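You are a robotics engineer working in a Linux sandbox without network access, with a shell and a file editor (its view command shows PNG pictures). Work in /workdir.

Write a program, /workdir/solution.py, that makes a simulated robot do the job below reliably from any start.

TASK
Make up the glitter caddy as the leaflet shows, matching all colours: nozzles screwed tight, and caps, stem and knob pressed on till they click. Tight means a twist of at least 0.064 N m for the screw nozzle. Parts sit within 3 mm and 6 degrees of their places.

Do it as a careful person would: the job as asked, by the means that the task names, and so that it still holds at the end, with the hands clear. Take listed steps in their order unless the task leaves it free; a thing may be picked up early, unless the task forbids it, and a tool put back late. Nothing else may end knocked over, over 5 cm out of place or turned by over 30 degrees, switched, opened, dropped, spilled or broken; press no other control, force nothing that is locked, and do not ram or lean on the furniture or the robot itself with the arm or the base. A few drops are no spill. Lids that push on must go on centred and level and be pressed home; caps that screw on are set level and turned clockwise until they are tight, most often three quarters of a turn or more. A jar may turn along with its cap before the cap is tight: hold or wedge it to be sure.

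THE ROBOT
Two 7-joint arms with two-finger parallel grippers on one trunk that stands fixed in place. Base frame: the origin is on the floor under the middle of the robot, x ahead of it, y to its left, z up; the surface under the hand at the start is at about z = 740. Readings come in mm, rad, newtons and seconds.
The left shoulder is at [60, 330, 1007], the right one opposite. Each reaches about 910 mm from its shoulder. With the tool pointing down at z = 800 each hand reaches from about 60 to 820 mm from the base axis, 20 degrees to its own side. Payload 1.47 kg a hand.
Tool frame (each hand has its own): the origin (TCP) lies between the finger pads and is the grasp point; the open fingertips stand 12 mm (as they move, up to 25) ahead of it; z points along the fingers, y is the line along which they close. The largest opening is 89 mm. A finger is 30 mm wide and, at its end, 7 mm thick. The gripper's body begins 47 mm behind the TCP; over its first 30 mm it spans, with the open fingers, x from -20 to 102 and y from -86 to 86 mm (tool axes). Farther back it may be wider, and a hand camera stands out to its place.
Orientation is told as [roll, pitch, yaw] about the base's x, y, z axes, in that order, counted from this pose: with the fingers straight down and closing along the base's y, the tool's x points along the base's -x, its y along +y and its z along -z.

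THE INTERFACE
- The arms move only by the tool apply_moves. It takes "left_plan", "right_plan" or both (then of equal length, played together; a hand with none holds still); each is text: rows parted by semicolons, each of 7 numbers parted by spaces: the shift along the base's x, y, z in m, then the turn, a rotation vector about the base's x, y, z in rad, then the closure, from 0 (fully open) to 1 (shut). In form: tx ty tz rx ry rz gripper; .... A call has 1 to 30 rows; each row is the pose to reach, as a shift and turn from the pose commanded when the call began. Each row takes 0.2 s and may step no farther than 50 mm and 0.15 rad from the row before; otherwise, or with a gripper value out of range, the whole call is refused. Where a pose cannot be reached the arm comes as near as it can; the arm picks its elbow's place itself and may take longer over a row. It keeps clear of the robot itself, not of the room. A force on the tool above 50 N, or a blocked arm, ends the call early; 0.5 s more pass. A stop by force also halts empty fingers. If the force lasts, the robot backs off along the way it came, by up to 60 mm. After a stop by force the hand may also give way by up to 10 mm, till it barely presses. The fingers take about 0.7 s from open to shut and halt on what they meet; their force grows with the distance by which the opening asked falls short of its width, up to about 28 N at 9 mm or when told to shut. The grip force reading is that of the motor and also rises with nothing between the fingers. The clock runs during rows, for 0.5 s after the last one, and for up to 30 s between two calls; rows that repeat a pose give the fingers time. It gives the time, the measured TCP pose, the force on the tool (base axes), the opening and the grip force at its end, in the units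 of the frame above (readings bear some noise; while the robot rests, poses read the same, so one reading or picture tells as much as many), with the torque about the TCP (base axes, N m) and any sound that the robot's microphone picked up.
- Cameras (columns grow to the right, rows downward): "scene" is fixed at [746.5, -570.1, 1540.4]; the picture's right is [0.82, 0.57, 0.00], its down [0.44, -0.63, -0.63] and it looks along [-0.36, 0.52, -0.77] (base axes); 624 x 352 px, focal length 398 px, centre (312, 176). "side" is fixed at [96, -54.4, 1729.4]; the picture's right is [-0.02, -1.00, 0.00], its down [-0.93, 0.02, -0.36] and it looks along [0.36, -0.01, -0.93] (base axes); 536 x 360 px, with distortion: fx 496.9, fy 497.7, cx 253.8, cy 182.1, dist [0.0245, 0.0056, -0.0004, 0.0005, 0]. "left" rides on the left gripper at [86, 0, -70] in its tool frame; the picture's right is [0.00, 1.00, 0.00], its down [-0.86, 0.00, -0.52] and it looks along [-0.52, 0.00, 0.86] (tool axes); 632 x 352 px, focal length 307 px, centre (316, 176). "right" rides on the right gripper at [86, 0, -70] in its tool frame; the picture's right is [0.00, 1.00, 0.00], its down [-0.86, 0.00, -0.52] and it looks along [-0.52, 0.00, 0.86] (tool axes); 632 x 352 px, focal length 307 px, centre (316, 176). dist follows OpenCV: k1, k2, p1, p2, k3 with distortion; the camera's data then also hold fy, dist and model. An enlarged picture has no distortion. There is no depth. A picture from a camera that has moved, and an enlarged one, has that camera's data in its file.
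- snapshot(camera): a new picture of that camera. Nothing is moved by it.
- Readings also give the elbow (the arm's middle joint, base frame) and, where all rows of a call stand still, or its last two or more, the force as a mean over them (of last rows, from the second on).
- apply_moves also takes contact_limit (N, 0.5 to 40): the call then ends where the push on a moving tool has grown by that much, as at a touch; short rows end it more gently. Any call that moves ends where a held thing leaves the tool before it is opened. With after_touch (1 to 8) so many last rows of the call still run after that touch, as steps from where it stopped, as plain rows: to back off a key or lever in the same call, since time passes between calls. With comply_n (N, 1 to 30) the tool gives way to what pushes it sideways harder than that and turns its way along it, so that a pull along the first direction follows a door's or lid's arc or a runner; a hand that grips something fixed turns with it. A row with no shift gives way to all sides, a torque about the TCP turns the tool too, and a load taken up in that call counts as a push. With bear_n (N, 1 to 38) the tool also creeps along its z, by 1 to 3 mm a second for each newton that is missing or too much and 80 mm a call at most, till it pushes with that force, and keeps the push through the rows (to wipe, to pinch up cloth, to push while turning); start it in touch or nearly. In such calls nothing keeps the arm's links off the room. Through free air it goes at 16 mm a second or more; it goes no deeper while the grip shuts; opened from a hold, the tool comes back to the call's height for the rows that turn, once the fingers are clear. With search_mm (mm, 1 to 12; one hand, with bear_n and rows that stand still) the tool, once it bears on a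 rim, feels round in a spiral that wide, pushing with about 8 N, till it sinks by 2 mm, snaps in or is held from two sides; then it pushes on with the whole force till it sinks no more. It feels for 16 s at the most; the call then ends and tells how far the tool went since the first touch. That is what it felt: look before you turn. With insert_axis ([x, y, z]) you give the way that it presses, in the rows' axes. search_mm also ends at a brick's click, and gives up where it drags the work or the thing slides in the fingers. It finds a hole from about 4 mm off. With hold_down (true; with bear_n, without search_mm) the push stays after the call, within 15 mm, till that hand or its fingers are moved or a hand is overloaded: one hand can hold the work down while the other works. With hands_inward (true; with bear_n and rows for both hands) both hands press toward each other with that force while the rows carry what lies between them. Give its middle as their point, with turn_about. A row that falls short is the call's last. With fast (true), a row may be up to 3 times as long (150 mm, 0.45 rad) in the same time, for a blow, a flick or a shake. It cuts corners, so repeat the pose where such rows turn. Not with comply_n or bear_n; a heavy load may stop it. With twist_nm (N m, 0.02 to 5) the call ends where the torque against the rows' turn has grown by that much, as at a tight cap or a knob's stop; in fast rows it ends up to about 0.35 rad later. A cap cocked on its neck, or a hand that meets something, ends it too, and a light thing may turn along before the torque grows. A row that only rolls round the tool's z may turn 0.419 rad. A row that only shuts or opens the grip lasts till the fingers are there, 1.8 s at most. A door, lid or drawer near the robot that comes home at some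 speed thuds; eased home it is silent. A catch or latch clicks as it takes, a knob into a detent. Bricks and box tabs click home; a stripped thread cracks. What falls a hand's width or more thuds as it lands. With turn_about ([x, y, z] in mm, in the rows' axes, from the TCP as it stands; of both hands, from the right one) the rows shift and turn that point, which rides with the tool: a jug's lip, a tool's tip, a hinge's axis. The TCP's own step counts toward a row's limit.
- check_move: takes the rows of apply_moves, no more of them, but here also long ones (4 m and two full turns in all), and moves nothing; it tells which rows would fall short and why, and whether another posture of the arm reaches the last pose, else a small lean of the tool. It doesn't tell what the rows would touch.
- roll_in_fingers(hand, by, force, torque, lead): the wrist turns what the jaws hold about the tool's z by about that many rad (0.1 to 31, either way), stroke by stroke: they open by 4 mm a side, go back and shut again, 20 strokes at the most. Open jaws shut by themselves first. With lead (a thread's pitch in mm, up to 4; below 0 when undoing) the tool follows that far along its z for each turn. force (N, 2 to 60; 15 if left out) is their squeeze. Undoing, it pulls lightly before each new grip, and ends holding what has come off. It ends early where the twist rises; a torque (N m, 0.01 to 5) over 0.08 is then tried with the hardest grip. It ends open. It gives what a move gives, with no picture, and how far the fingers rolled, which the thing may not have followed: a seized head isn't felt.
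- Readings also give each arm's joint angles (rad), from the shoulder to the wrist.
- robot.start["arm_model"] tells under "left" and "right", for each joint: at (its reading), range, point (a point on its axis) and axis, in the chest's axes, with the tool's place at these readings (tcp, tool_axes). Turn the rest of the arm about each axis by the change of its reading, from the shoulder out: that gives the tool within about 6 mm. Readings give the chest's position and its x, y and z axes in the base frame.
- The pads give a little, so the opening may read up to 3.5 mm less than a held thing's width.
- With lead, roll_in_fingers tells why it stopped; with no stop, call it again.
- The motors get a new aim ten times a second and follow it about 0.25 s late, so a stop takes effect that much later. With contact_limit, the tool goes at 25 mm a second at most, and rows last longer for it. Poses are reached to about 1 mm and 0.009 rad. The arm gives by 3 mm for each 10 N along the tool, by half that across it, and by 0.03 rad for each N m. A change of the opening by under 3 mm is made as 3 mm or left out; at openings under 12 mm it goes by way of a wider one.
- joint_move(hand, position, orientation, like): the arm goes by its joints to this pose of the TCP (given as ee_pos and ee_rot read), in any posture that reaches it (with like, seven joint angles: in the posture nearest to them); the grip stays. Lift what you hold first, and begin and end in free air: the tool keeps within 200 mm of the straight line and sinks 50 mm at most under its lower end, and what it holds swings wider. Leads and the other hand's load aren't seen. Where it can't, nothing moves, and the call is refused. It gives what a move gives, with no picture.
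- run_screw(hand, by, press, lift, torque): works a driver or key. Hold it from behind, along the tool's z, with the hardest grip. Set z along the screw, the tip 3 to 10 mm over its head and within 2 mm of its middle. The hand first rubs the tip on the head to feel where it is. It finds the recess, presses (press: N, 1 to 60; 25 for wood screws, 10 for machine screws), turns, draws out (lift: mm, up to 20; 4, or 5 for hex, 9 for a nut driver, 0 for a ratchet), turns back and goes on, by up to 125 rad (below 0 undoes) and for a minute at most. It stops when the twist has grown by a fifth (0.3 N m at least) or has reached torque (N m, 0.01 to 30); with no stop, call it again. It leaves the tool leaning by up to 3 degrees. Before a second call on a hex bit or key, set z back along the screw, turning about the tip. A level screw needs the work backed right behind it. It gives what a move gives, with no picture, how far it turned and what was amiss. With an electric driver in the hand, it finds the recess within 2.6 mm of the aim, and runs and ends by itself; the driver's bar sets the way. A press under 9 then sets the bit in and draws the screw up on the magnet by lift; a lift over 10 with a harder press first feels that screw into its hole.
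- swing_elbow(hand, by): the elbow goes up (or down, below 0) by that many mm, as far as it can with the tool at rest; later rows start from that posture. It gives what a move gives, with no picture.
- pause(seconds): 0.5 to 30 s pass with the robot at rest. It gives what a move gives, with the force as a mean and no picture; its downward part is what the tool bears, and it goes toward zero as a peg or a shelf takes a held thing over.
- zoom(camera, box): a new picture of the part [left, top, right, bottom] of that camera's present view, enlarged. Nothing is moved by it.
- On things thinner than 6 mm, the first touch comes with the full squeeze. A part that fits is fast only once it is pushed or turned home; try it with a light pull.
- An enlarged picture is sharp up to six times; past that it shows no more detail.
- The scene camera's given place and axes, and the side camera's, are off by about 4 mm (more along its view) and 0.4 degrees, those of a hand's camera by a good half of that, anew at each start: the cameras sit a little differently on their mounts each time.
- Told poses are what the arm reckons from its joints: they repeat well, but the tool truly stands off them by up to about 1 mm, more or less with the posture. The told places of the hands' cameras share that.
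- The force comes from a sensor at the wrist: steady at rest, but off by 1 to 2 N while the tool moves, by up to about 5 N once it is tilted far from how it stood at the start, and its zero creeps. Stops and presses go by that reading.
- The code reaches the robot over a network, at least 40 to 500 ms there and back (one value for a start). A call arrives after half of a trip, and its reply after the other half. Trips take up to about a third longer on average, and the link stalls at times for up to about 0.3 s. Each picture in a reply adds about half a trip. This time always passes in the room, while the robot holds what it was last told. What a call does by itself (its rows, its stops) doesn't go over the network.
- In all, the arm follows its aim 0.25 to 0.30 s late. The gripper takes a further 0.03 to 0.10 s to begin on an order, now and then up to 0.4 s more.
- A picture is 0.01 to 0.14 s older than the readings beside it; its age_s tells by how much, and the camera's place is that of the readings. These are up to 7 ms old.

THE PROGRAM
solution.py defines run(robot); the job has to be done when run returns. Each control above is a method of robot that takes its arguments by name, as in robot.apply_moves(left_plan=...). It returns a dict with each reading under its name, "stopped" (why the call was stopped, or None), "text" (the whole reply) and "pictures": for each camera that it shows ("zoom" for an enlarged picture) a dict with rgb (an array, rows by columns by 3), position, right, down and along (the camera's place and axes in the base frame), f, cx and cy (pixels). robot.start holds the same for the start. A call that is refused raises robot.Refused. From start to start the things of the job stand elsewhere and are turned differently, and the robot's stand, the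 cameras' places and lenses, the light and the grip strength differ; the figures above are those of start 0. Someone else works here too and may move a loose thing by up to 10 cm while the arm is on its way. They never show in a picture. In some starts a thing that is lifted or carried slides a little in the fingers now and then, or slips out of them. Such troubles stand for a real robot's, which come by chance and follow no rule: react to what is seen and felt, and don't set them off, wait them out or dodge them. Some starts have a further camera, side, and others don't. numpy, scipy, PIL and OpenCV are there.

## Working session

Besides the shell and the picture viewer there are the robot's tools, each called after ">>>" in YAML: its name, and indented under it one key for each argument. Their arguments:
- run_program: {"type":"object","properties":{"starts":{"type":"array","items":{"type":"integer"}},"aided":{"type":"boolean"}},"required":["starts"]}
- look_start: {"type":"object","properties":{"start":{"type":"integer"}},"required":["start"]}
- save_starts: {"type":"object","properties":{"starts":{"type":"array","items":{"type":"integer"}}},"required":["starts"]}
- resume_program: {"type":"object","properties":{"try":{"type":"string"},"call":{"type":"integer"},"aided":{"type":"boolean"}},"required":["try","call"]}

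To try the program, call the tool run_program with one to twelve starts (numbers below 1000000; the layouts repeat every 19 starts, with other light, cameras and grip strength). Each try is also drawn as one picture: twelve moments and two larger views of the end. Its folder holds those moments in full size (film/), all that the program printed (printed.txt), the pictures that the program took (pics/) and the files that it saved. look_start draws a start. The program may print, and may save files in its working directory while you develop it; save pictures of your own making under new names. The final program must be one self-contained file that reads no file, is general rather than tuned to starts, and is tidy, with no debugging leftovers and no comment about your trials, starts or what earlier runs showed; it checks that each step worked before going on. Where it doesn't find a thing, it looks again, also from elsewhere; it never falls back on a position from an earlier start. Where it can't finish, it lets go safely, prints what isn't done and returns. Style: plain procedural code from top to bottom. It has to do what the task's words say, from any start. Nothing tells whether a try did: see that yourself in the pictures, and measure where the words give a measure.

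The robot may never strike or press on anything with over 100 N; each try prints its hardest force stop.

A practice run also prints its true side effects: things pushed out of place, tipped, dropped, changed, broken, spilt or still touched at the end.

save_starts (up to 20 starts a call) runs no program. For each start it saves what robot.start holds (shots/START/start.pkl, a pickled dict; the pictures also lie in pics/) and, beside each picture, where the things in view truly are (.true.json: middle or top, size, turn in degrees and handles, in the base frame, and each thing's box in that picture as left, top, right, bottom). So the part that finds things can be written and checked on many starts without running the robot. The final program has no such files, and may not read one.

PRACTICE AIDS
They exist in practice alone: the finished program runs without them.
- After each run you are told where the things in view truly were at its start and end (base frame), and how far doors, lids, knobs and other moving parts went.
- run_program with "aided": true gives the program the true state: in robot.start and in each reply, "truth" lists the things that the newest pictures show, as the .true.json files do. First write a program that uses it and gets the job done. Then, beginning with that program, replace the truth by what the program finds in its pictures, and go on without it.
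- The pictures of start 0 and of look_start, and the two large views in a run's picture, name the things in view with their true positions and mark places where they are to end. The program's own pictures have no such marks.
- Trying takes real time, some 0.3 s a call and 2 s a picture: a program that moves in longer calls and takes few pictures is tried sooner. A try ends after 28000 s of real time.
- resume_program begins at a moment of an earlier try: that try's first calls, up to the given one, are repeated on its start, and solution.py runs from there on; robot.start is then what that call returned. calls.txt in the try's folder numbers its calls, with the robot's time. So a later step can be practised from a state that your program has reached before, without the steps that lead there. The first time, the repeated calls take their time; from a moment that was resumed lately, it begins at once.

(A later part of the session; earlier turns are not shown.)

>>> run_program:
  starts: [88,89,90,91,92,93,94,95,96,97,98,99]
  aided: false

```text
start 88: the program ran to its end; ended at 2664 s after 1476 calls; force stops 0; side effects: none; picture: runs/036_start88/film.png
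truly, at the start (base frame, mm): cup caddy middle [440.0, -10.0, 762.0], turned -90.0 degrees; glitter bottle middle [591.0, -207.0, 754.0], turned 88.0 degrees; glitter bottle middle [541.0, -134.0, 777.0], turned -32.0 degrees; glitter bottle middle [458.0, -306.0, 777.0], turned 85.0 degrees; glitter bottle middle [603.0, 192.0, 753.0], turned -93.0 degrees; glitter bottle middle [606.0, 264.0, 753.0], turned 86.0 degrees; glitter bottle middle [375.0, -274.0, 777.0], turned -121.0 degrees; screw nozzle middle [261.0, 261.0, 756.0], turned -9.0 degrees; nozzle cap middle [316.0, -273.0, 753.0], turned -57.0 degrees; screw nozzle middle [366.0, -357.0, 750.0], turned 95.0 degrees; nozzle cap middle [313.0, -65.0, 753.0], turned 21.0 degrees; screw nozzle middle [297.0, 215.0, 756.0], turned 57.0 degrees; nozzle cap middle [224.0, -25.0, 747.0], turned -38.0 degrees; screw nozzle middle [331.0, -380.0, 750.0], turned 110.0 degrees; nozzle cap middle [220.0, 121.0, 747.0], turned -132.0 degrees; screw nozzle middle [383.0, -120.0, 756.0], turned -82.0 degrees
truly, at the end (base frame, mm): cup caddy middle [444.0, -10.0, 762.0], turned -91.0 degrees; glitter bottle middle [490.0, -38.0, 789.0], turned 94.0 degrees; glitter bottle middle [443.0, -66.0, 789.0], turned -127.0 degrees; glitter bottle middle [395.0, -38.0, 789.0], turned -99.0 degrees; glitter bottle middle [396.0, 19.0, 789.0], turned 24.0 degrees; glitter bottle middle [444.0, 44.0, 789.0], turned -73.0 degrees; glitter bottle middle [492.0, 16.0, 789.0], turned 158.0 degrees; screw nozzle middle [490.0, -38.0, 826.0], turned 8.0 degrees; nozzle cap middle [490.0, -38.0, 835.0], turned 127.0 degrees; screw nozzle middle [443.0, -66.0, 826.0], turned -40.0 degrees; nozzle cap middle [443.0, -66.0,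 835.0], turned 7.0 degrees; screw nozzle middle [395.0, -38.0, 826.0], turned 57.0 degrees; nozzle cap middle [395.0, -38.0, 835.0], turned -31.0 degrees; screw nozzle middle [396.0, 19.0, 826.0], turned -45.0 degrees; nozzle cap middle [396.0, 19.0, 835.0], turned 32.0 degrees; screw nozzle middle [444.0, 44.0, 826.0], turned -174.0 degrees
the caddy is made up

start 89: the program ran to its end; ended at 2579 s after 1503 calls; force stops 0; side effects: none; picture: runs/036_start89/film.png
truly, at the start (base frame, mm): cup caddy middle [540.0, 140.0, 762.0], turned -90.0 degrees; glitter bottle middle [689.0, 222.0, 760.0], turned -94.0 degrees; glitter bottle middle [574.0, 14.0, 777.0], turned 114.0 degrees; glitter bottle middle [571.0, -70.0, 777.0], turned -152.0 degrees; glitter bottle middle [653.0, 159.0, 777.0], turned 60.0 degrees; glitter bottle middle [600.0, 403.0, 777.0], turned 133.0 degrees; glitter bottle middle [562.0, -175.0, 777.0], turned -87.0 degrees; screw nozzle middle [345.0, 329.0, 756.0], turned 11.0 degrees; nozzle cap middle [504.0, -209.0, 747.0], turned -93.0 degrees; screw nozzle middle [402.0, -160.0, 756.0], turned -179.0 degrees; nozzle cap middle [376.0, 462.0, 753.0], turned 43.0 degrees; screw nozzle middle [428.0, 409.0, 756.0], turned -121.0 degrees; nozzle cap middle [322.0, -9.0, 747.0], turned -117.0 degrees; screw nozzle middle [478.0, -115.0, 756.0], turned -3.0 degrees; nozzle cap middle [368.0, 367.0, 753.0], turned -60.0 degrees; screw nozzle middle [498.0, -8.0, 756.0], turned 159.0 degrees
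truly, at the end (base frame, mm): cup caddy middle [544.0, 141.0, 762.0], turned -91.0 degrees; glitter bottle middle [592.0, 112.0, 789.0], turned 108.0 degrees; glitter bottle middle [542.0, 85.0, 789.0], turned 3.0 degrees; glitter bottle middle [497.0, 114.0, 789.0], turned 134.0 degrees; glitter bottle middle [497.0, 170.0, 789.0], turned 20.0 degrees; glitter bottle middle [546.0, 196.0, 789.0], turned 82.0 degrees; glitter bottle middle [593.0, 168.0, 789.0], turned 177.0 degrees; screw nozzle middle [592.0, 112.0, 826.0], turned 48.0 degrees; nozzle cap middle [592.0, 112.0, 835.0], turned -166.0 degrees; screw nozzle middle [542.0, 85.0, 826.0], turned -138.0 degrees; nozzle cap middle [542.0, 85.0, 835.0], turned -83.0 degrees; screw nozzle middle [497.0, 114.0, 826.0], turned 75.0 degrees; nozzle cap middle [497.0, 114.0, 835.0], turned 17.0 degrees; screw nozzle middle [497.0, 170.0, 826.0], turned 54.0 degrees; nozzle cap middle [497.0, 170.0, 835.0], turned -114.0 degrees; screw nozzle middle [546.0, 196.0, 826.0], turned 20.0 degrees
the caddy is made up

start 90: the program ran to its end; ended at 3175 s after 1543 calls; force stops 0; side effects: none; picture: runs/036_start90/film.png
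truly, at the start (base frame, mm): cup caddy middle [442.0, -51.0, 762.0], turned -89.0 degrees; glitter bottle middle [590.0, -30.0, 762.0], turned 78.0 degrees; glitter bottle middle [588.0, 70.0, 761.0], turned -94.0 degrees; glitter bottle middle [542.0, -280.0, 777.0], turned 114.0 degrees; glitter bottle middle [521.0, -161.0, 777.0], turned 175.0 degrees; glitter bottle middle [477.0, 215.0, 777.0], turned -73.0 degrees; glitter bottle middle [371.0, -289.0, 777.0], turned -84.0 degrees; screw nozzle middle [346.0, 297.0, 750.0], turned -143.0 degrees; nozzle cap middle [539.0, -362.0, 753.0], turned 95.0 degrees; screw nozzle middle [318.0, -324.0, 756.0], turned 45.0 degrees; nozzle cap middle [418.0, 267.0, 753.0], turned 133.0 degrees; screw nozzle middle [293.0, -123.0, 756.0], turned -123.0 degrees; nozzle cap middle [267.0, -280.0, 753.0], turned 20.0 degrees; screw nozzle middle [488.0, -249.0, 756.0], turned -140.0 degrees; nozzle cap middle [402.0, 203.0, 753.0], turned 139.0 degrees; screw nozzle middle [257.0, -242.0, 756.0], turned -85.0 degrees
truly, at the end (base frame, mm): cup caddy middle [444.0, -49.0, 762.0], turned -89.0 degrees; glitter bottle middle [492.0, -76.0, 789.0], turned -93.0 degrees; glitter bottle middle [445.0, -104.0, 789.0], turned 20.0 degrees; glitter bottle middle [396.0, -78.0, 789.0], turned 17.0 degrees; glitter bottle middle [395.0, -23.0, 789.0], turned 144.0 degrees; glitter bottle middle [444.0, 6.0, 789.0], turned 170.0 degrees; glitter bottle middle [491.0, -22.0, 789.0], turned -155.0 degrees; screw nozzle middle [492.0, -76.0, 826.0], turned 72.0 degrees; nozzle cap middle [492.0, -76.0, 835.0], turned -29.0 degrees; screw nozzle middle [445.0, -104.0, 826.0], turned 47.0 degrees; nozzle cap middle [445.0,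 -104.0, 835.0], turned 112.0 degrees; screw nozzle middle [396.0, -78.0, 826.0], turned -13.0 degrees; nozzle cap middle [396.0, -78.0, 835.0], turned 131.0 degrees; screw nozzle middle [395.0, -23.0, 826.0], turned -35.0 degrees; nozzle cap middle [395.0, -23.0, 835.0], turned 55.0 degrees; screw nozzle middle [444.0, 6.0, 826.0], turned 142.0 degrees
the caddy is made up

start 91: the program ran to its end; ended at 3065 s after 1437 calls; force stops 0; side effects: none; picture: runs/036_start91/film.png
truly, at the start (base frame, mm): cup caddy middle [490.0, 90.0, 762.0], turned -90.0 degrees; glitter bottle middle [589.0, -70.0, 777.0], turned 9.0 degrees; glitter bottle middle [592.0, 291.0, 777.0], turned -30.0 degrees; glitter bottle middle [415.0, -211.0, 777.0], turned 42.0 degrees; glitter bottle middle [513.0, 244.0, 777.0], turned 101.0 degrees; glitter bottle middle [493.0, 330.0, 777.0], turned 36.0 degrees; glitter bottle middle [415.0, -142.0, 777.0], turned -48.0 degrees; screw nozzle middle [459.0, 444.0, 750.0], turned 103.0 degrees; nozzle cap middle [362.0, -188.0, 753.0], turned -25.0 degrees; screw nozzle middle [603.0, -178.0, 756.0], turned -138.0 degrees; nozzle cap middle [271.0, 174.0, 747.0], turned -21.0 degrees; screw nozzle middle [484.0, 377.0, 756.0], turned -94.0 degrees; nozzle cap middle [330.0, 73.0, 753.0], turned 150.0 degrees; screw nozzle middle [487.0, -140.0, 756.0], turned -138.0 degrees; nozzle cap middle [273.0, 301.0, 747.0], turned -88.0 degrees; screw nozzle middle [302.0, -39.0, 756.0], turned 114.0 degrees
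truly, at the end (base frame, mm): cup caddy middle [492.0, 91.0, 762.0], turned -91.0 degrees; glitter bottle middle [538.0, 64.0, 790.0], turned -84.0 degrees; glitter bottle middle [490.0, 36.0, 790.0], turned -109.0 degrees; glitter bottle middle [443.0, 64.0, 790.0], turned -62.0 degrees; glitter bottle middle [444.0, 120.0, 790.0], turned -17.0 degrees; glitter bottle middle [493.0, 147.0, 790.0], turned 25.0 degrees; glitter bottle middle [539.0, 118.0, 790.0], turned -140.0 degrees; screw nozzle middle [538.0, 64.0, 826.0], turned 40.0 degrees; nozzle cap middle [538.0, 64.0, 835.0], turned -60.0 degrees; screw nozzle middle [490.0, 36.0, 826.0], turned -66.0 degrees; nozzle cap middle [490.0, 36.0, 835.0], turned -104.0 degrees; screw nozzle middle [443.0, 64.0, 826.0], turned 168.0 degrees; nozzle cap middle [443.0, 64.0, 835.0], turned -34.0 degrees; screw nozzle middle [444.0, 120.0, 826.0], turned 11.0 degrees; nozzle cap middle [444.0, 120.0, 835.0], turned 112.0 degrees; screw nozzle middle [493.0, 147.0, 826.0], turned -146.0 degrees
the fingers missed the yellow cap; trying again
the caddy is made up

start 92: the program ran to its end; ended at 2755 s after 1429 calls; force stops 0; side effects: none; picture: runs/036_start92/film.png
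truly, at the start (base frame, mm): cup caddy middle [443.0, 79.0, 762.0], turned -91.0 degrees; glitter bottle middle [524.0, -49.0, 777.0], turned -63.0 degrees; glitter bottle middle [465.0, 312.0, 777.0], turned 73.0 degrees; glitter bottle middle [525.0, -239.0, 777.0], turned 33.0 degrees; glitter bottle middle [578.0, 99.0, 772.0], turned -143.0 degrees; glitter bottle middle [544.0, 358.0, 777.0], turned 49.0 degrees; glitter bottle middle [325.0, -146.0, 777.0], turned 104.0 degrees; screw nozzle middle [365.0, 442.0, 750.0], turned 157.0 degrees; nozzle cap middle [376.0, -113.0, 753.0], turned -109.0 degrees; screw nozzle middle [472.0, -280.0, 750.0], turned -92.0 degrees; nozzle cap middle [252.0, 276.0, 753.0], turned -105.0 degrees; screw nozzle middle [411.0, 353.0, 756.0], turned 79.0 degrees; nozzle cap middle [377.0, -37.0, 753.0], turned -92.0 degrees; screw nozzle middle [394.0, -221.0, 756.0], turned 28.0 degrees; nozzle cap middle [290.0, 338.0, 753.0], turned 67.0 degrees; screw nozzle middle [225.0, 140.0, 750.0], turned 77.0 degrees
truly, at the end (base frame, mm): cup caddy middle [447.0, 79.0, 762.0], turned -91.0 degrees; glitter bottle middle [493.0, 50.0, 789.0], turned -154.0 degrees; glitter bottle middle [445.0, 24.0, 789.0], turned -59.0 degrees; glitter bottle middle [399.0, 53.0, 789.0], turned -52.0 degrees; glitter bottle middle [400.0, 108.0, 789.0], turned 177.0 degrees; glitter bottle middle [449.0, 134.0, 789.0], turned -107.0 degrees; glitter bottle middle [495.0, 105.0, 789.0], turned 38.0 degrees; screw nozzle middle [493.0, 50.0, 826.0], turned -26.0 degrees; nozzle cap middle [493.0, 50.0, 835.0], turned -102.0 degrees; screw nozzle middle [445.0, 24.0, 826.0], turned -9.0 degrees; nozzle cap middle [445.0, 24.0, 835.0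], turned 26.0 degrees; screw nozzle middle [399.0, 53.0, 826.0], turned 67.0 degrees; nozzle cap middle [399.0, 53.0, 835.0], turned 147.0 degrees; screw nozzle middle [400.0, 108.0, 826.0], turned -135.0 degrees; nozzle cap middle [400.0, 108.0, 835.0], turned -75.0 degrees; screw nozzle middle [449.0, 134.0, 826.0], turned 81.0 degrees
the caddy is made up

start 93: the program ran to its end; ended at 2440 s after 1317 calls; force stops 0; side effects: none; picture: runs/036_start93/film.png
truly, at the start (base frame, mm): cup caddy middle [619.0, 79.0, 762.0], turned -12.0 degrees; glitter bottle middle [595.0, 268.0, 777.0], turned 71.0 degrees; glitter bottle middle [597.0, 212.0, 777.0], turned 74.0 degrees; glitter bottle middle [691.0, -125.0, 777.0], turned -52.0 degrees; glitter bottle middle [650.0, 302.0, 777.0], turned 12.0 degrees; glitter bottle middle [755.0, 362.0, 753.0], turned 92.0 degrees; glitter bottle middle [583.0, -258.0, 772.0], turned 155.0 degrees; screw nozzle middle [533.0, 395.0, 756.0], turned -74.0 degrees; nozzle cap middle [615.0, -213.0, 753.0], turned -54.0 degrees; screw nozzle middle [522.0, -255.0, 750.0], turned -167.0 degrees; nozzle cap middle [522.0, 352.0, 753.0], turned 52.0 degrees; screw nozzle middle [407.0, 395.0, 756.0], turned 63.0 degrees; nozzle cap middle [422.0, 213.0, 753.0], turned -82.0 degrees; screw nozzle middle [716.0, -261.0, 750.0], turned 150.0 degrees; nozzle cap middle [446.0, 365.0, 753.0], turned -28.0 degrees; screw nozzle middle [350.0, -77.0, 750.0], turned 21.0 degrees
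truly, at the end (base frame, mm): cup caddy middle [620.0, 80.0, 762.0], turned -13.0 degrees; glitter bottle middle [658.0, 119.0, 789.0], turned -8.0 degrees; glitter bottle middle [674.0, 67.0, 789.0], turned -3.0 degrees; glitter bottle middle [636.0, 28.0, 789.0], turned -144.0 degrees; glitter bottle middle [582.0, 40.0, 789.0], turned 3.0 degrees; glitter bottle middle [567.0, 92.0, 789.0], turned -149.0 degrees; glitter bottle middle [604.0, 132.0, 789.0], turned 43.0 degrees; screw nozzle middle [658.0, 119.0, 826.0], turned 47.0 degrees; nozzle cap middle [658.0, 119.0, 835.0], turned 101.0 degrees; screw nozzle middle [674.0, 67.0, 826.0], turned 56.0 degrees; nozzle cap middle [674.0, 67.0, 835.0], turned -109.0 degrees; screw nozzle middle [636.0, 28.0, 826.0], turned 162.0 degrees; nozzle cap middle [636.0, 28.0, 835.0], turned -163.0 degrees; screw nozzle middle [582.0, 40.0, 826.0], turned 116.0 degrees; nozzle cap middle [582.0, 40.0, 835.0], turned -170.0 degrees; screw nozzle middle [567.0, 92.0, 826.0], turned -27.0 degrees
the caddy is made up

start 94: the program ran to its end; ended at 2989 s after 1590 calls; force stops 0; side effects: none; picture: runs/036_start94/film.png
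truly, at the start (base frame, mm): cup caddy middle [500.0, 12.0, 762.0], turned -100.0 degrees; glitter bottle middle [669.0, -118.0, 772.0], turned -75.0 degrees; glitter bottle middle [673.0, -45.0, 752.0], turned 91.0 degrees; glitter bottle middle [477.0, -218.0, 777.0], turned -129.0 degrees; glitter bottle middle [627.0, 143.0, 777.0], turned -13.0 degrees; glitter bottle middle [551.0, 264.0, 777.0], turned -74.0 degrees; glitter bottle middle [602.0, -288.0, 777.0], turned 166.0 degrees; screw nozzle middle [331.0, 251.0, 756.0], turned 30.0 degrees; nozzle cap middle [422.0, -214.0, 753.0], turned 65.0 degrees; screw nozzle middle [471.0, -320.0, 756.0], turned -159.0 degrees; nozzle cap middle [416.0, 304.0, 753.0], turned 48.0 degrees; screw nozzle middle [448.0, -136.0, 756.0], turned 9.0 degrees; nozzle cap middle [324.0, 158.0, 753.0], turned -109.0 degrees; screw nozzle middle [431.0, -319.0, 756.0], turned 140.0 degrees; nozzle cap middle [358.0, 105.0, 753.0], turned 87.0 degrees; screw nozzle middle [335.0, -171.0, 756.0], turned 149.0 degrees
truly, at the end (base frame, mm): cup caddy middle [503.0, 12.0, 762.0], turned -101.0 degrees; glitter bottle middle [544.0, -24.0, 790.0], turned -140.0 degrees; glitter bottle middle [492.0, -42.0, 790.0], turned 125.0 degrees; glitter bottle middle [451.0, -7.0, 790.0], turned -67.0 degrees; glitter bottle middle [460.0, 48.0, 790.0], turned -126.0 degrees; glitter bottle middle [512.0, 66.0, 790.0], turned 122.0 degrees; glitter bottle middle [555.0, 30.0, 790.0], turned -147.0 degrees; screw nozzle middle [544.0, -24.0, 826.0], turned 117.0 degrees; nozzle cap middle [544.0, -24.0, 835.0], turned -154.0 degrees; screw nozzle middle [492.0, -42.0, 826.0], turned -57.0 degrees; nozzle cap middle [492.0,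 -42.0, 835.0], turned -128.0 degrees; screw nozzle middle [451.0, -7.0, 826.0], turned 126.0 degrees; nozzle cap middle [451.0, -7.0, 835.0], turned 59.0 degrees; screw nozzle middle [460.0, 48.0, 826.0], turned -138.0 degrees; nozzle cap middle [460.0, 48.0, 835.0], turned 109.0 degrees; screw nozzle middle [512.0, 66.0, 826.0], turned 151.0 degrees
the red nozzle has moved; trying again
the caddy is made up

start 95: the program ran to its end; ended at 2858 s after 1485 calls; force stops 0; side effects: none; picture: runs/036_start95/film.png
truly, at the start (base frame, mm): cup caddy middle [491.0, -16.0, 762.0], turned -90.0 degrees; glitter bottle middle [594.0, 112.0, 777.0], turned -176.0 degrees; glitter bottle middle [639.0, -142.0, 761.0], turned -38.0 degrees; glitter bottle middle [586.0, -334.0, 777.0], turned -15.0 degrees; glitter bottle middle [596.0, 231.0, 777.0], turned -152.0 degrees; glitter bottle middle [548.0, 245.0, 777.0], turned 23.0 degrees; glitter bottle middle [391.0, -214.0, 777.0], turned 105.0 degrees; screw nozzle middle [442.0, 208.0, 756.0], turned 49.0 degrees; nozzle cap middle [466.0, -259.0, 753.0], turned 42.0 degrees; screw nozzle middle [542.0, -295.0, 756.0], turned 11.0 degrees; nozzle cap middle [481.0, 288.0, 753.0], turned -3.0 degrees; screw nozzle middle [267.0, -128.0, 755.0], turned -151.0 degrees; nozzle cap middle [416.0, -127.0, 753.0], turned 14.0 degrees; screw nozzle middle [396.0, -402.0, 750.0], turned 120.0 degrees; nozzle cap middle [444.0, -167.0, 753.0], turned -99.0 degrees; screw nozzle middle [357.0, -34.0, 756.0], turned 5.0 degrees
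truly, at the end (base frame, mm): cup caddy middle [493.0, -16.0, 762.0], turned -91.0 degrees; glitter bottle middle [540.0, -45.0, 789.0], turned 54.0 degrees; glitter bottle middle [491.0, -71.0, 789.0], turned 133.0 degrees; glitter bottle middle [445.0, -42.0, 789.0], turned -153.0 degrees; glitter bottle middle [445.0, 13.0, 789.0], turned 120.0 degrees; glitter bottle middle [493.0, 40.0, 789.0], turned -88.0 degrees; glitter bottle middle [541.0, 11.0, 789.0], turned 20.0 degrees; screw nozzle middle [540.0, -45.0, 826.0], turned 3.0 degrees; nozzle cap middle [540.0, -45.0, 835.0], turned 173.0 degrees; screw nozzle middle [491.0, -71.0, 826.0], turned -77.0 degrees; nozzle cap middle [491.0, -71.0, 835.0], turned 7.0 degrees; screw nozzle middle [445.0, -42.0, 826.0], turned 149.0 degrees; nozzle cap middle [445.0, -42.0, 835.0], turned -63.0 degrees; screw nozzle middle [445.0, 13.0, 826.0], turned -137.0 degrees; nozzle cap middle [445.0, 13.0, 835.0], turned -53.0 degrees; screw nozzle middle [493.0, 40.0, 826.0], turned -179.0 degrees
stopped in row 5 (left hand): the held thing left the tool; the commanded pose is now the measured one; trying again
the green cap has moved; trying again
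the caddy is made up

start 96: the program ran to its end; ended at 2596 s after 1415 calls; force stops 0; side effects: none; picture: runs/036_start96/film.png
truly, at the start (base frame, mm): cup caddy middle [436.0, 123.0, 762.0], turned 20.0 degrees; glitter bottle middle [589.0, 53.0, 761.0], turned 68.0 degrees; glitter bottle middle [588.0, 296.0, 761.0], turned 114.0 degrees; glitter bottle middle [305.0, -113.0, 777.0], turned 16.0 degrees; glitter bottle middle [589.0, 233.0, 761.0], turned -97.0 degrees; glitter bottle middle [449.0, 424.0, 777.0], turned 141.0 degrees; glitter bottle middle [436.0, -62.0, 777.0], turned -107.0 degrees; screw nozzle middle [280.0, 438.0, 756.0], turned -13.0 degrees; nozzle cap middle [453.0, -207.0, 747.0], turned 33.0 degrees; screw nozzle middle [356.0, -130.0, 756.0], turned 49.0 degrees; nozzle cap middle [268.0, 395.0, 753.0], turned 62.0 degrees; screw nozzle middle [257.0, 257.0, 756.0], turned 30.0 degrees; nozzle cap middle [314.0, 133.0, 753.0], turned 45.0 degrees; screw nozzle middle [532.0, -238.0, 750.0], turned 108.0 degrees; nozzle cap middle [412.0, 339.0, 753.0], turned 45.0 degrees; screw nozzle middle [251.0, -98.0, 756.0], turned 96.0 degrees
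truly, at the end (base frame, mm): cup caddy middle [438.0, 122.0, 762.0], turned 19.0 degrees; glitter bottle middle [448.0, 176.0, 790.0], turned -7.0 degrees; glitter bottle middle [490.0, 138.0, 790.0], turned -102.0 degrees; glitter bottle middle [479.0, 85.0, 790.0], turned -57.0 degrees; glitter bottle middle [427.0, 68.0, 790.0], turned -171.0 degrees; glitter bottle middle [386.0, 105.0, 790.0], turned -36.0 degrees; glitter bottle middle [397.0, 158.0, 790.0], turned 152.0 degrees; screw nozzle middle [448.0, 176.0, 826.0], turned 54.0 degrees; nozzle cap middle [448.0, 176.0, 835.0], turned -30.0 degrees; screw nozzle middle [490.0, 138.0, 826.0], turned -124.0 degrees; nozzle cap middle [490.0, 138.0, 835.0], turned -78.0 degrees; screw nozzle middle [479.0, 85.0, 826.0], turned -141.0 degrees; nozzle cap middle [479.0, 85.0, 835.0], turned -55.0 degrees; screw nozzle middle [427.0, 68.0, 826.0], turned -173.0 degrees; nozzle cap middle [427.0, 68.0, 835.0], turned -145.0 degrees; screw nozzle middle [386.0, 105.0, 826.0], turned 71.0 degrees
the green cap cannot be reached; trying again
the caddy is made up

start 97: the program ran to its end; ended at 2433 s after 1346 calls; force stops 0; side effects: none; picture: runs/036_start97/film.png
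truly, at the start (base frame, mm): cup caddy middle [490.0, 90.0, 762.0], turned -90.0 degrees; glitter bottle middle [592.0, -89.0, 777.0], turned -97.0 degrees; glitter bottle middle [601.0, 92.0, 777.0], turned -62.0 degrees; glitter bottle middle [540.0, -290.0, 752.0], turned 177.0 degrees; glitter bottle middle [607.0, 238.0, 777.0], turned 176.0 degrees; glitter bottle middle [495.0, 285.0, 777.0], turned -101.0 degrees; glitter bottle middle [592.0, -157.0, 777.0], turned -149.0 degrees; screw nozzle middle [406.0, 411.0, 756.0], turned 46.0 degrees; nozzle cap middle [427.0, -215.0, 753.0], turned -141.0 degrees; screw nozzle middle [583.0, -205.0, 756.0], turned 3.0 degrees; nozzle cap middle [577.0, 448.0, 747.0], turned 125.0 degrees; screw nozzle middle [325.0, 211.0, 756.0], turned 46.0 degrees; nozzle cap middle [304.0, -193.0, 753.0], turned -76.0 degrees; screw nozzle middle [364.0, -105.0, 756.0], turned -74.0 degrees; nozzle cap middle [326.0, 355.0, 753.0], turned -61.0 degrees; screw nozzle middle [327.0, -68.0, 756.0], turned -16.0 degrees
truly, at the end (base frame, mm): cup caddy middle [492.0, 90.0, 762.0], turned -91.0 degrees; glitter bottle middle [539.0, 62.0, 789.0], turned -134.0 degrees; glitter bottle middle [491.0, 36.0, 789.0], turned 173.0 degrees; glitter bottle middle [443.0, 63.0, 789.0], turned 29.0 degrees; glitter bottle middle [444.0, 118.0, 789.0], turned -140.0 degrees; glitter bottle middle [492.0, 145.0, 789.0], turned -134.0 degrees; glitter bottle middle [540.0, 118.0, 789.0], turned 154.0 degrees; screw nozzle middle [539.0, 62.0, 826.0], turned -108.0 degrees; nozzle cap middle [539.0, 62.0, 835.0], turned -61.0 degrees; screw nozzle middle [491.0, 36.0, 826.0], turned -40.0 degrees; nozzle cap middle [491.0, 36.0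, 835.0], turned 12.0 degrees; screw nozzle middle [443.0, 63.0, 826.0], turned -151.0 degrees; nozzle cap middle [443.0, 63.0, 835.0], turned -169.0 degrees; screw nozzle middle [444.0, 118.0, 826.0], turned -150.0 degrees; nozzle cap middle [444.0, 118.0, 835.0], turned 114.0 degrees; screw nozzle middle [492.0, 145.0, 826.0], turned -77.0 degrees
the caddy is made up

start 98: the program ran to its end; ended at 2656 s after 1572 calls; force stops 0; side effects: none; picture: runs/036_start98/film.png
truly, at the start (base frame, mm): cup caddy middle [490.0, 90.0, 762.0], turned -90.0 degrees; glitter bottle middle [639.0, 8.0, 760.0], turned 113.0 degrees; glitter bottle middle [499.0, 249.0, 777.0], turned -24.0 degrees; glitter bottle middle [500.0, -137.0, 777.0], turned 62.0 degrees; glitter bottle middle [650.0, 269.0, 752.0], turned 92.0 degrees; glitter bottle middle [542.0, 342.0, 777.0], turned -25.0 degrees; glitter bottle middle [594.0, -147.0, 777.0], turned -88.0 degrees; screw nozzle middle [535.0, 404.0, 756.0], turned 119.0 degrees; nozzle cap middle [580.0, -104.0, 753.0], turned 17.0 degrees; screw nozzle middle [422.0, -205.0, 756.0], turned -120.0 degrees; nozzle cap middle [300.0, 371.0, 753.0], turned 24.0 degrees; screw nozzle middle [462.0, -70.0, 756.0], turned 2.0 degrees; nozzle cap middle [351.0, -18.0, 753.0], turned -41.0 degrees; screw nozzle middle [505.0, -189.0, 756.0], turned 177.0 degrees; nozzle cap middle [278.0, 261.0, 747.0], turned 179.0 degrees; screw nozzle middle [642.0, -207.0, 750.0], turned -147.0 degrees
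truly, at the end (base frame, mm): cup caddy middle [493.0, 88.0, 762.0], turned -91.0 degrees; glitter bottle middle [540.0, 60.0, 789.0], turned -66.0 degrees; glitter bottle middle [492.0, 32.0, 789.0], turned -105.0 degrees; glitter bottle middle [445.0, 60.0, 789.0], turned -114.0 degrees; glitter bottle middle [445.0, 116.0, 789.0], turned -155.0 degrees; glitter bottle middle [494.0, 143.0, 789.0], turned -122.0 degrees; glitter bottle middle [542.0, 114.0, 789.0], turned -160.0 degrees; screw nozzle middle [540.0, 60.0, 826.0], turned 49.0 degrees; nozzle cap middle [540.0, 60.0, 835.0], turned -58.0 degrees; screw nozzle middle [492.0, 32.0, 826.0], turned -110.0 degrees; nozzle cap middle [492.0, 32.0, 835.0], turned -116.0 degrees; screw nozzle middle [445.0, 60.0, 826.0], turned -133.0 degrees; nozzle cap middle [445.0, 60.0, 835.0], turned 111.0 degrees; screw nozzle middle [445.0, 116.0, 826.0], turned 77.0 degrees; nozzle cap middle [445.0, 116.0, 835.0], turned -153.0 degrees; screw nozzle middle [494.0, 143.0, 826.0], turned -17.0 degrees
stopped in row 4 (right hand): the held thing left the tool; the commanded pose is now the measured one; trying again
the blue nozzle has moved; trying again
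stopped (left hand): the held thing left the tool; the commanded pose is now the measured one; trying again
the caddy is made up

start 99: the program ran to its end; ended at 2620 s after 1498 calls; force stops 0; side effects: none; picture: runs/036_start99/film.png
truly, at the start (base frame, mm): cup caddy middle [440.0, -60.0, 762.0], turned -90.0 degrees; glitter bottle middle [589.0, -105.0, 760.0], turned -71.0 degrees; glitter bottle middle [549.0, 91.0, 777.0], turned -175.0 degrees; glitter bottle middle [346.0, -380.0, 777.0], turned -172.0 degrees; glitter bottle middle [506.0, -169.0, 777.0], turned -145.0 degrees; glitter bottle middle [590.0, 216.0, 772.0], turned 85.0 degrees; glitter bottle middle [467.0, -315.0, 777.0], turned 117.0 degrees; screw nozzle middle [362.0, 270.0, 756.0], turned -64.0 degrees; nozzle cap middle [542.0, -312.0, 753.0], turned -68.0 degrees; screw nozzle middle [449.0, -401.0, 750.0], turned -95.0 degrees; nozzle cap middle [458.0, 291.0, 747.0], turned 118.0 degrees; screw nozzle middle [396.0, -171.0, 756.0], turned 37.0 degrees; nozzle cap middle [247.0, -96.0, 753.0], turned -49.0 degrees; screw nozzle middle [468.0, -250.0, 756.0], turned 13.0 degrees; nozzle cap middle [318.0, -123.0, 753.0], turned 76.0 degrees; screw nozzle middle [276.0, -355.0, 756.0], turned 56.0 degrees
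truly, at the end (base frame, mm): cup caddy middle [441.0, -58.0, 762.0], turned -91.0 degrees; glitter bottle middle [488.0, -86.0, 789.0], turned 180.0 degrees; glitter bottle middle [440.0, -114.0, 789.0], turned -78.0 degrees; glitter bottle middle [392.0, -86.0, 789.0], turned 165.0 degrees; glitter bottle middle [393.0, -30.0, 789.0], turned -146.0 degrees; glitter bottle middle [441.0, -3.0, 789.0], turned -33.0 degrees; glitter bottle middle [489.0, -32.0, 789.0], turned 44.0 degrees; screw nozzle middle [488.0, -86.0, 826.0], turned 90.0 degrees; nozzle cap middle [488.0, -86.0, 835.0], turned 132.0 degrees; screw nozzle middle [440.0, -114.0, 826.0], turned -21.0 degrees; nozzle cap middle [440.0, -114.0, 835.0], turned 36.0 degrees; screw nozzle middle [392.0, -86.0, 826.0], turned -57.0 degrees; nozzle cap middle [392.0, -86.0, 835.0], turned -132.0 degrees; screw nozzle middle [393.0, -30.0, 826.0], turned 3.0 degrees; nozzle cap middle [393.0, -30.0, 835.0], turned 9.0 degrees; screw nozzle middle [441.0, -3.0, 826.0], turned 108.0 degrees
stopped in row 1 (left hand): the held thing left the tool; the commanded pose is now the measured one; trying again
stopped in row 6 (left hand): the held thing left the tool; the commanded pose is now the measured one; trying again
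the caddy is made up
```

```bash
cd /workdir; cmp solution.py dev/solution_036.txt && echo same; ls runs | tail -15; ls runs/036_start88; ls runs/036_start88/film
```

```text
same
035_start80
035_start84
035_start87
036_start88
036_start89
036_start90
036_start91
036_start92
036_start93
036_start94
036_start95
036_start96
036_start97
036_start98
036_start99
calls.txt
film
film.png
pics
printed.txt
solution.py
00_0s.png
01_48s.png
02_153s.png
03_244s.png
04_376s.png
05_716s.png
06_881s.png
07_1210s.png
08_1492s.png
09_1838s.png
10_2510s.png
11_2664s.png
```

View /workdir/runs/036_start88/film.png

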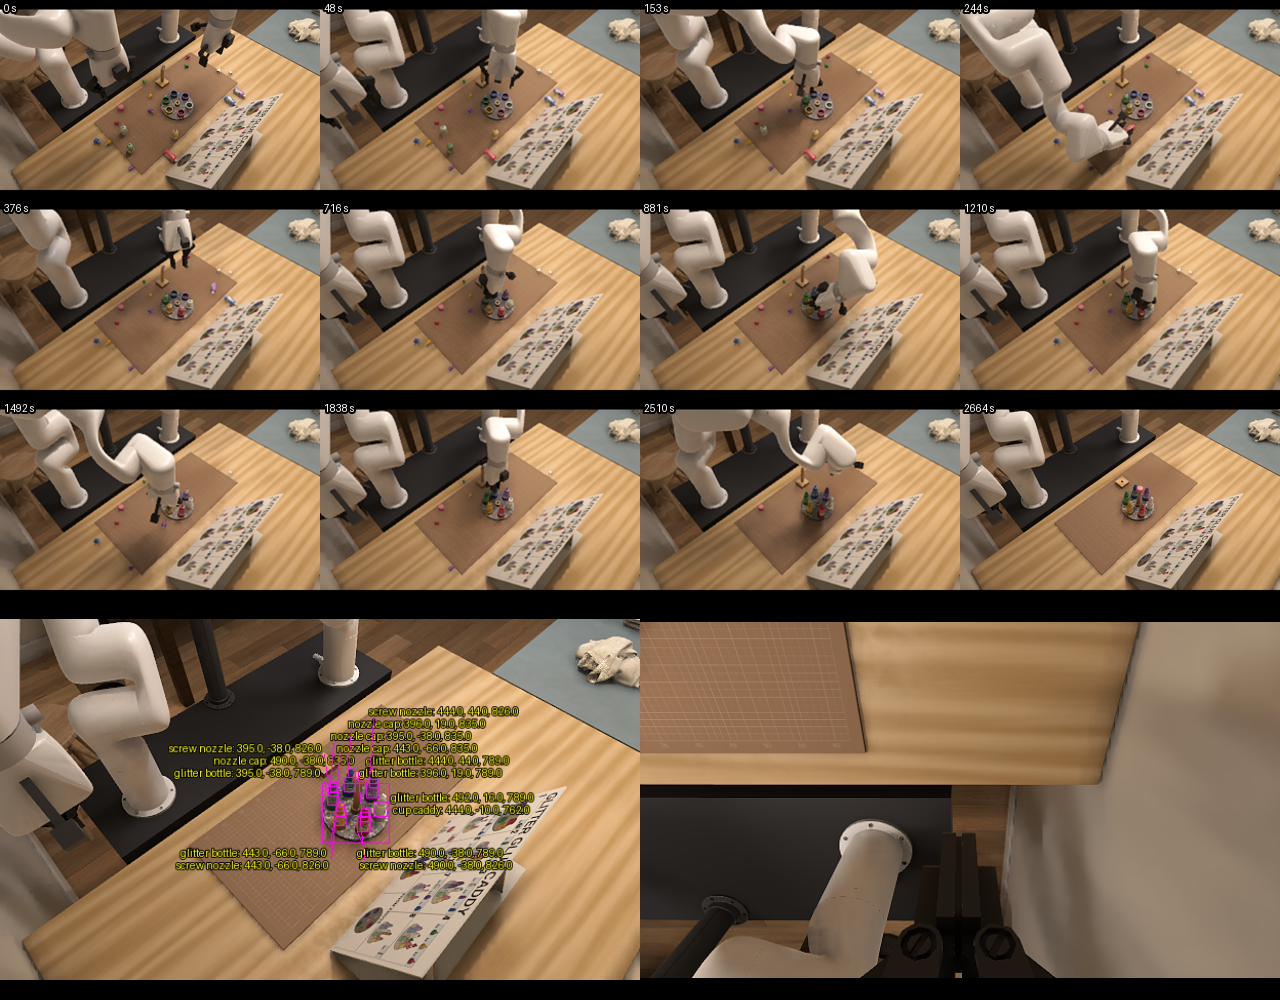

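```bash
cd /workdir; python -c "
from PIL import Image
import glob
for f in ['runs/036_start88/film.png','runs/036_start88/film/11_2664s.png']:
    print(f, Image.open(f).size)
"; ls runs/036_start88/pics | tail -12; for n in 88 95 98 99; do echo == $n; cat runs/036_start$n/printed.txt; done
```

```text
runs/036_start88/film.png (1280, 1000)
runs/036_start88/film/11_2664s.png (640, 400)
956_zoom.json
956_zoom.png
960_zoom.json
960_zoom.png
976_zoom.json
976_zoom.png
981_zoom.json
981_zoom.png
986_zoom.json
986_zoom.png
991_zoom.json
991_zoom.png
== 88
the caddy is made up
== 95
stopped in row 5 (left hand): the held thing left the tool; the commanded pose is now the measured one; trying again
the green cap has moved; trying again
the caddy is made up
== 98
stopped in row 4 (right hand): the held thing left the tool; the commanded pose is now the measured one; trying again
the blue nozzle has moved; trying again
stopped (left hand): the held thing left the tool; the commanded pose is now the measured one; trying again
the caddy is made up
== 99
stopped in row 1 (left hand): the held thing left the tool; the commanded pose is now the measured one; trying again
stopped in row 6 (left hand): the held thing left the tool; the commanded pose is now the measured one; trying again
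the caddy is made up
```

```bash
cd /workdir; cat > dev/endmont.py <<'EOF'
import sys, glob, os, json
from PIL import Image, ImageDraw
batch=sys.argv[1]
runs=sorted(glob.glob(f'runs/{batch}_start*'))
W=Image.new('RGB',(4*400,3*250))
for i,r in enumerate(runs):
    f=sorted(glob.glob(r+'/film/*.png'))[-1]
    im=Image.open(f).convert('RGB').resize((400,250))
    ImageDraw.Draw(im).text((4,14),os.path.basename(r),fill=(255,255,0))
    W.paste(im,((i%4)*400,(i//4)*250))
W.save(f'dev/end_{batch}.png')
for r in runs:
    p=sorted(glob.glob(r+'/pics/*.png'),key=lambda s:int(os.path.basename(s).split('_')[0]))
    print(r,[os.path.basename(x) for x in p[-8:]])
EOF
python dev/endmont.py 036; tail -30 runs/036_start88/calls.txt | cut -c1-200
```

```text
runs/036_start88 ['1471_zoom.png', '1475_zoom.png', '1492_zoom.png', '1507_zoom.png', '1512_zoom.png', '1517_zoom.png', '1521_zoom.png', '1538_zoom.png']
runs/036_start89 ['1515_zoom.png', '1519_zoom.png', '1523_zoom.png', '1536_zoom.png', '1538_zoom.png', '1542_zoom.png', '1544_zoom.png', '1560_zoom.png']
runs/036_start90 ['1540_zoom.png', '1545_zoom.png', '1550_zoom.png', '1563_zoom.png', '1565_zoom.png', '1569_zoom.png', '1574_zoom.png', '1608_zoom.png']
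runs/036_start91 ['1437_zoom.png', '1441_zoom.png', '1463_zoom.png', '1476_zoom.png', '1478_zoom.png', '1480_zoom.png', '1484_zoom.png', '1500_zoom.png']
runs/036_start92 ['1426_zoom.png', '1430_zoom.png', '1453_zoom.png', '1465_zoom.png', '1469_zoom.png', '1471_zoom.png', '1475_zoom.png', '1491_zoom.png']
runs/036_start93 ['1281_zoom.png', '1285_zoom.png', '1328_zoom.png', '1345_zoom.png', '1349_zoom.png', '1354_zoom.png', '1358_zoom.png', '1373_zoom.png']
runs/036_start94 ['1601_zoom.png', '1605_zoom.png', '1610_zoom.png', '1623_zoom.png', '1628_zoom.png', '1632_zoom.png', '1636_zoom.png', '1652_zoom.png']
runs/036_start95 ['1476_zoom.png', '1480_zoom.png', '1503_zoom.png', '1518_zoom.png', '1522_zoom.png', '1526_zoom.png', '1530_zoom.png', '1546_zoom.png']
runs/036_start96 ['1393_zoom.png', '1397_zoom.png', '1414_zoom.png', '1428_zoom.png', '1433_zoom.png', '1437_zoom.png', '1441_zoom.png', '1475_zoom.png']
runs/036_start97 ['1338_zoom.png', '1342_zoom.png', '1362_zoom.png', '1377_zoom.png', '1379_zoom.png', '1381_zoom.png', '1385_zoom.png', '1402_zoom.png']
runs/036_start98 ['1578_zoom.png', '1582_zoom.png', '1586_zoom.png', '1599_zoom.png', '1604_zoom.png', '1608_zoom.png', '1613_zoom.png', '1629_zoom.png']
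runs/036_start99 ['1492_zoom.png', '1496_zoom.png', '1519_zoom.png', '1534_zoom.png', '1536_zoom.png', '1538_zoom.png', '1542_zoom.png', '1558_zoom.png']
1445 2620.8 s joint_move
1446 2622.5 s apply_moves
1447 2622.5 s zoom
1448 2623.6 s apply_moves
1449 2624.7 s apply_moves
1450 2627.9 s apply_moves
1451 2629.0 s apply_moves
1452 2630.2 s apply_moves
1453 2631.4 s apply_moves
1454 2634.1 s joint_move
1455 2636.2 s apply_moves
1456 2637.2 s apply_moves
1457 2638.2 s apply_moves
1458 2641.7 s apply_moves
1459 2642.7 s apply_moves
1460 2644.2 s apply_moves
1461 2646.8 s joint_move
1462 2648.0 s apply_moves
1463 2648.1 s zoom
1464 2649.9 s apply_moves
1465 2652.7 s joint_move
1466 2653.7 s apply_moves
1467 2656.4 s apply_moves
1468 2657.2 s apply_moves
1469 2658.0 s apply_moves
1470 2658.9 s apply_moves
1471 2659.7 s apply_moves
1472 2660.5 s apply_moves
1473 2661.3 s apply_moves
1474 2663.7 s joint_move
```

View /workdir/dev/end_036.png

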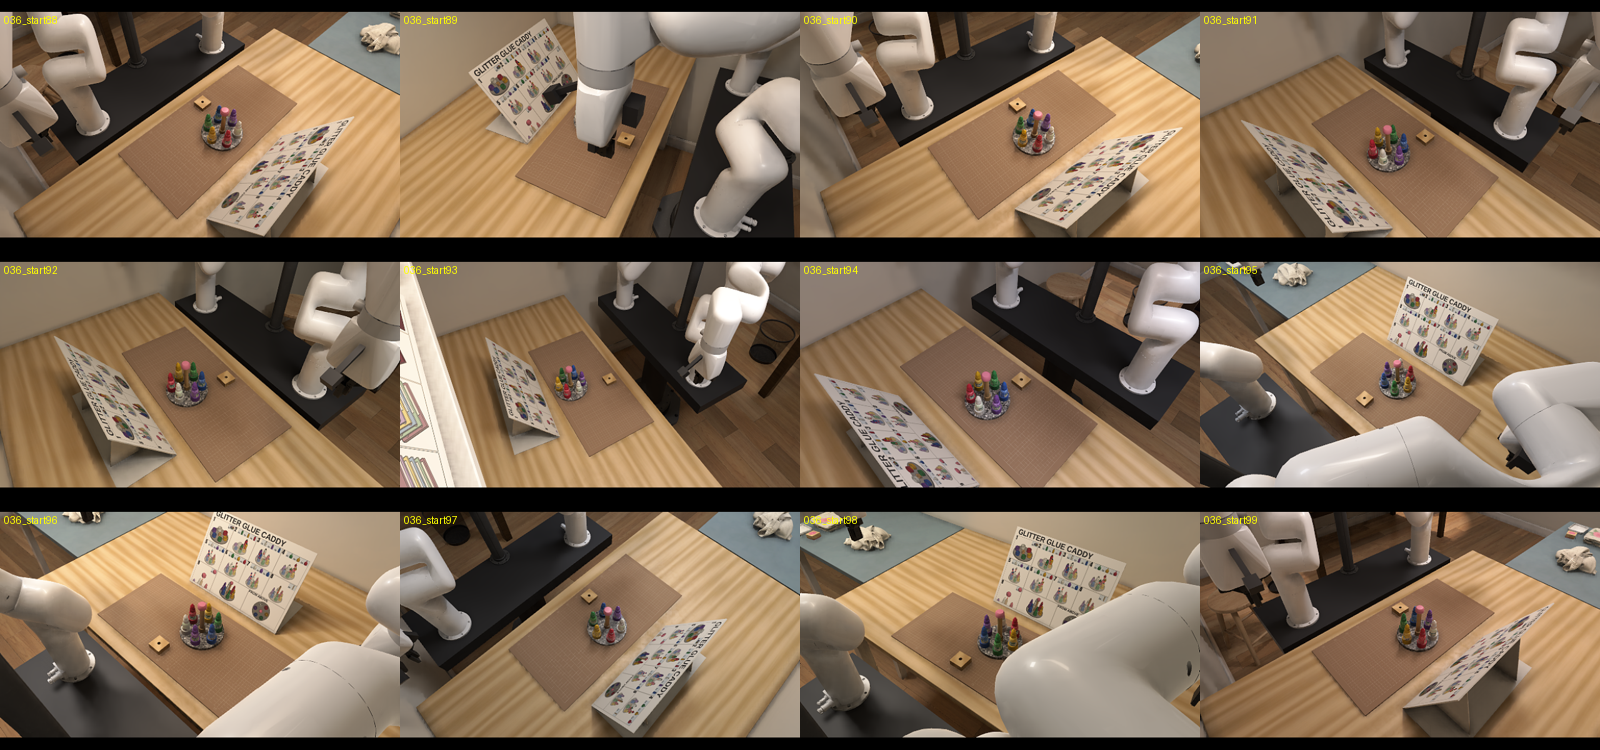

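```bash
cd /workdir; cat > dev/endmont2.py <<'EOF'
import sys, glob, os, json
from PIL import Image, ImageDraw
runs=sorted(glob.glob('runs/036_start*'))
cen={88:(222,130),89:(200,130),90:(234,135),91:(188,148),92:(186,133),93:(170,132),94:(187,145),95:(198,128),96:(202,128),97:(206,126),98:(198,135),99:(217,128)}
W=Image.new('RGB',(4*400,3*400))
for i,r in enumerate(runs):
    n=int(r[-2:])
    f=sorted(glob.glob(r+'/film/*.png'))[-1]
    im=Image.open(f).convert('RGB')
    cx,cy=cen[n]; cx*=1.6; cy*=1.6
    c=im.crop((int(cx-50),int(cy-50),int(cx+50),int(cy+50))).resize((400,400),Image.LANCZOS)
    ImageDraw.Draw(c).text((4,4),os.path.basename(r),fill=(255,255,0))
    W.paste(c,((i%4)*400,(i//4)*400))
W.save('dev/end_036b.png')
W=Image.new('RGB',(4*400,3*400))
for i,r in enumerate(runs):
    p=sorted(glob.glob(r+'/pics/*.png'),key=lambda s:int(os.path.basename(s).split('_')[0]))[-1]
    im=Image.open(p).convert('RGB'); print(p, im.size)
    im.thumbnail((400,400))
    ImageDraw.Draw(im).text((4,4),os.path.basename(r),fill=(255,255,0))
    W.paste(im,((i%4)*400,(i//4)*400))
W.save('dev/end_036c.png')
EOF
python dev/endmont2.py
```

```text
runs/036_start88/pics/1538_zoom.png (632, 352)
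runs/036_start89/pics/1560_zoom.png (632, 352)
runs/036_start90/pics/1608_zoom.png (632, 352)
runs/036_start91/pics/1500_zoom.png (632, 352)
runs/036_start92/pics/1491_zoom.png (632, 352)
runs/036_start93/pics/1373_zoom.png (632, 352)
runs/036_start94/pics/1652_zoom.png (632, 352)
runs/036_start95/pics/1546_zoom.png (632, 352)
runs/036_start96/pics/1475_zoom.png (632, 352)
runs/036_start97/pics/1402_zoom.png (632, 352)
runs/036_start98/pics/1629_zoom.png (632, 352)
runs/036_start99/pics/1558_zoom.png (632, 352)
```

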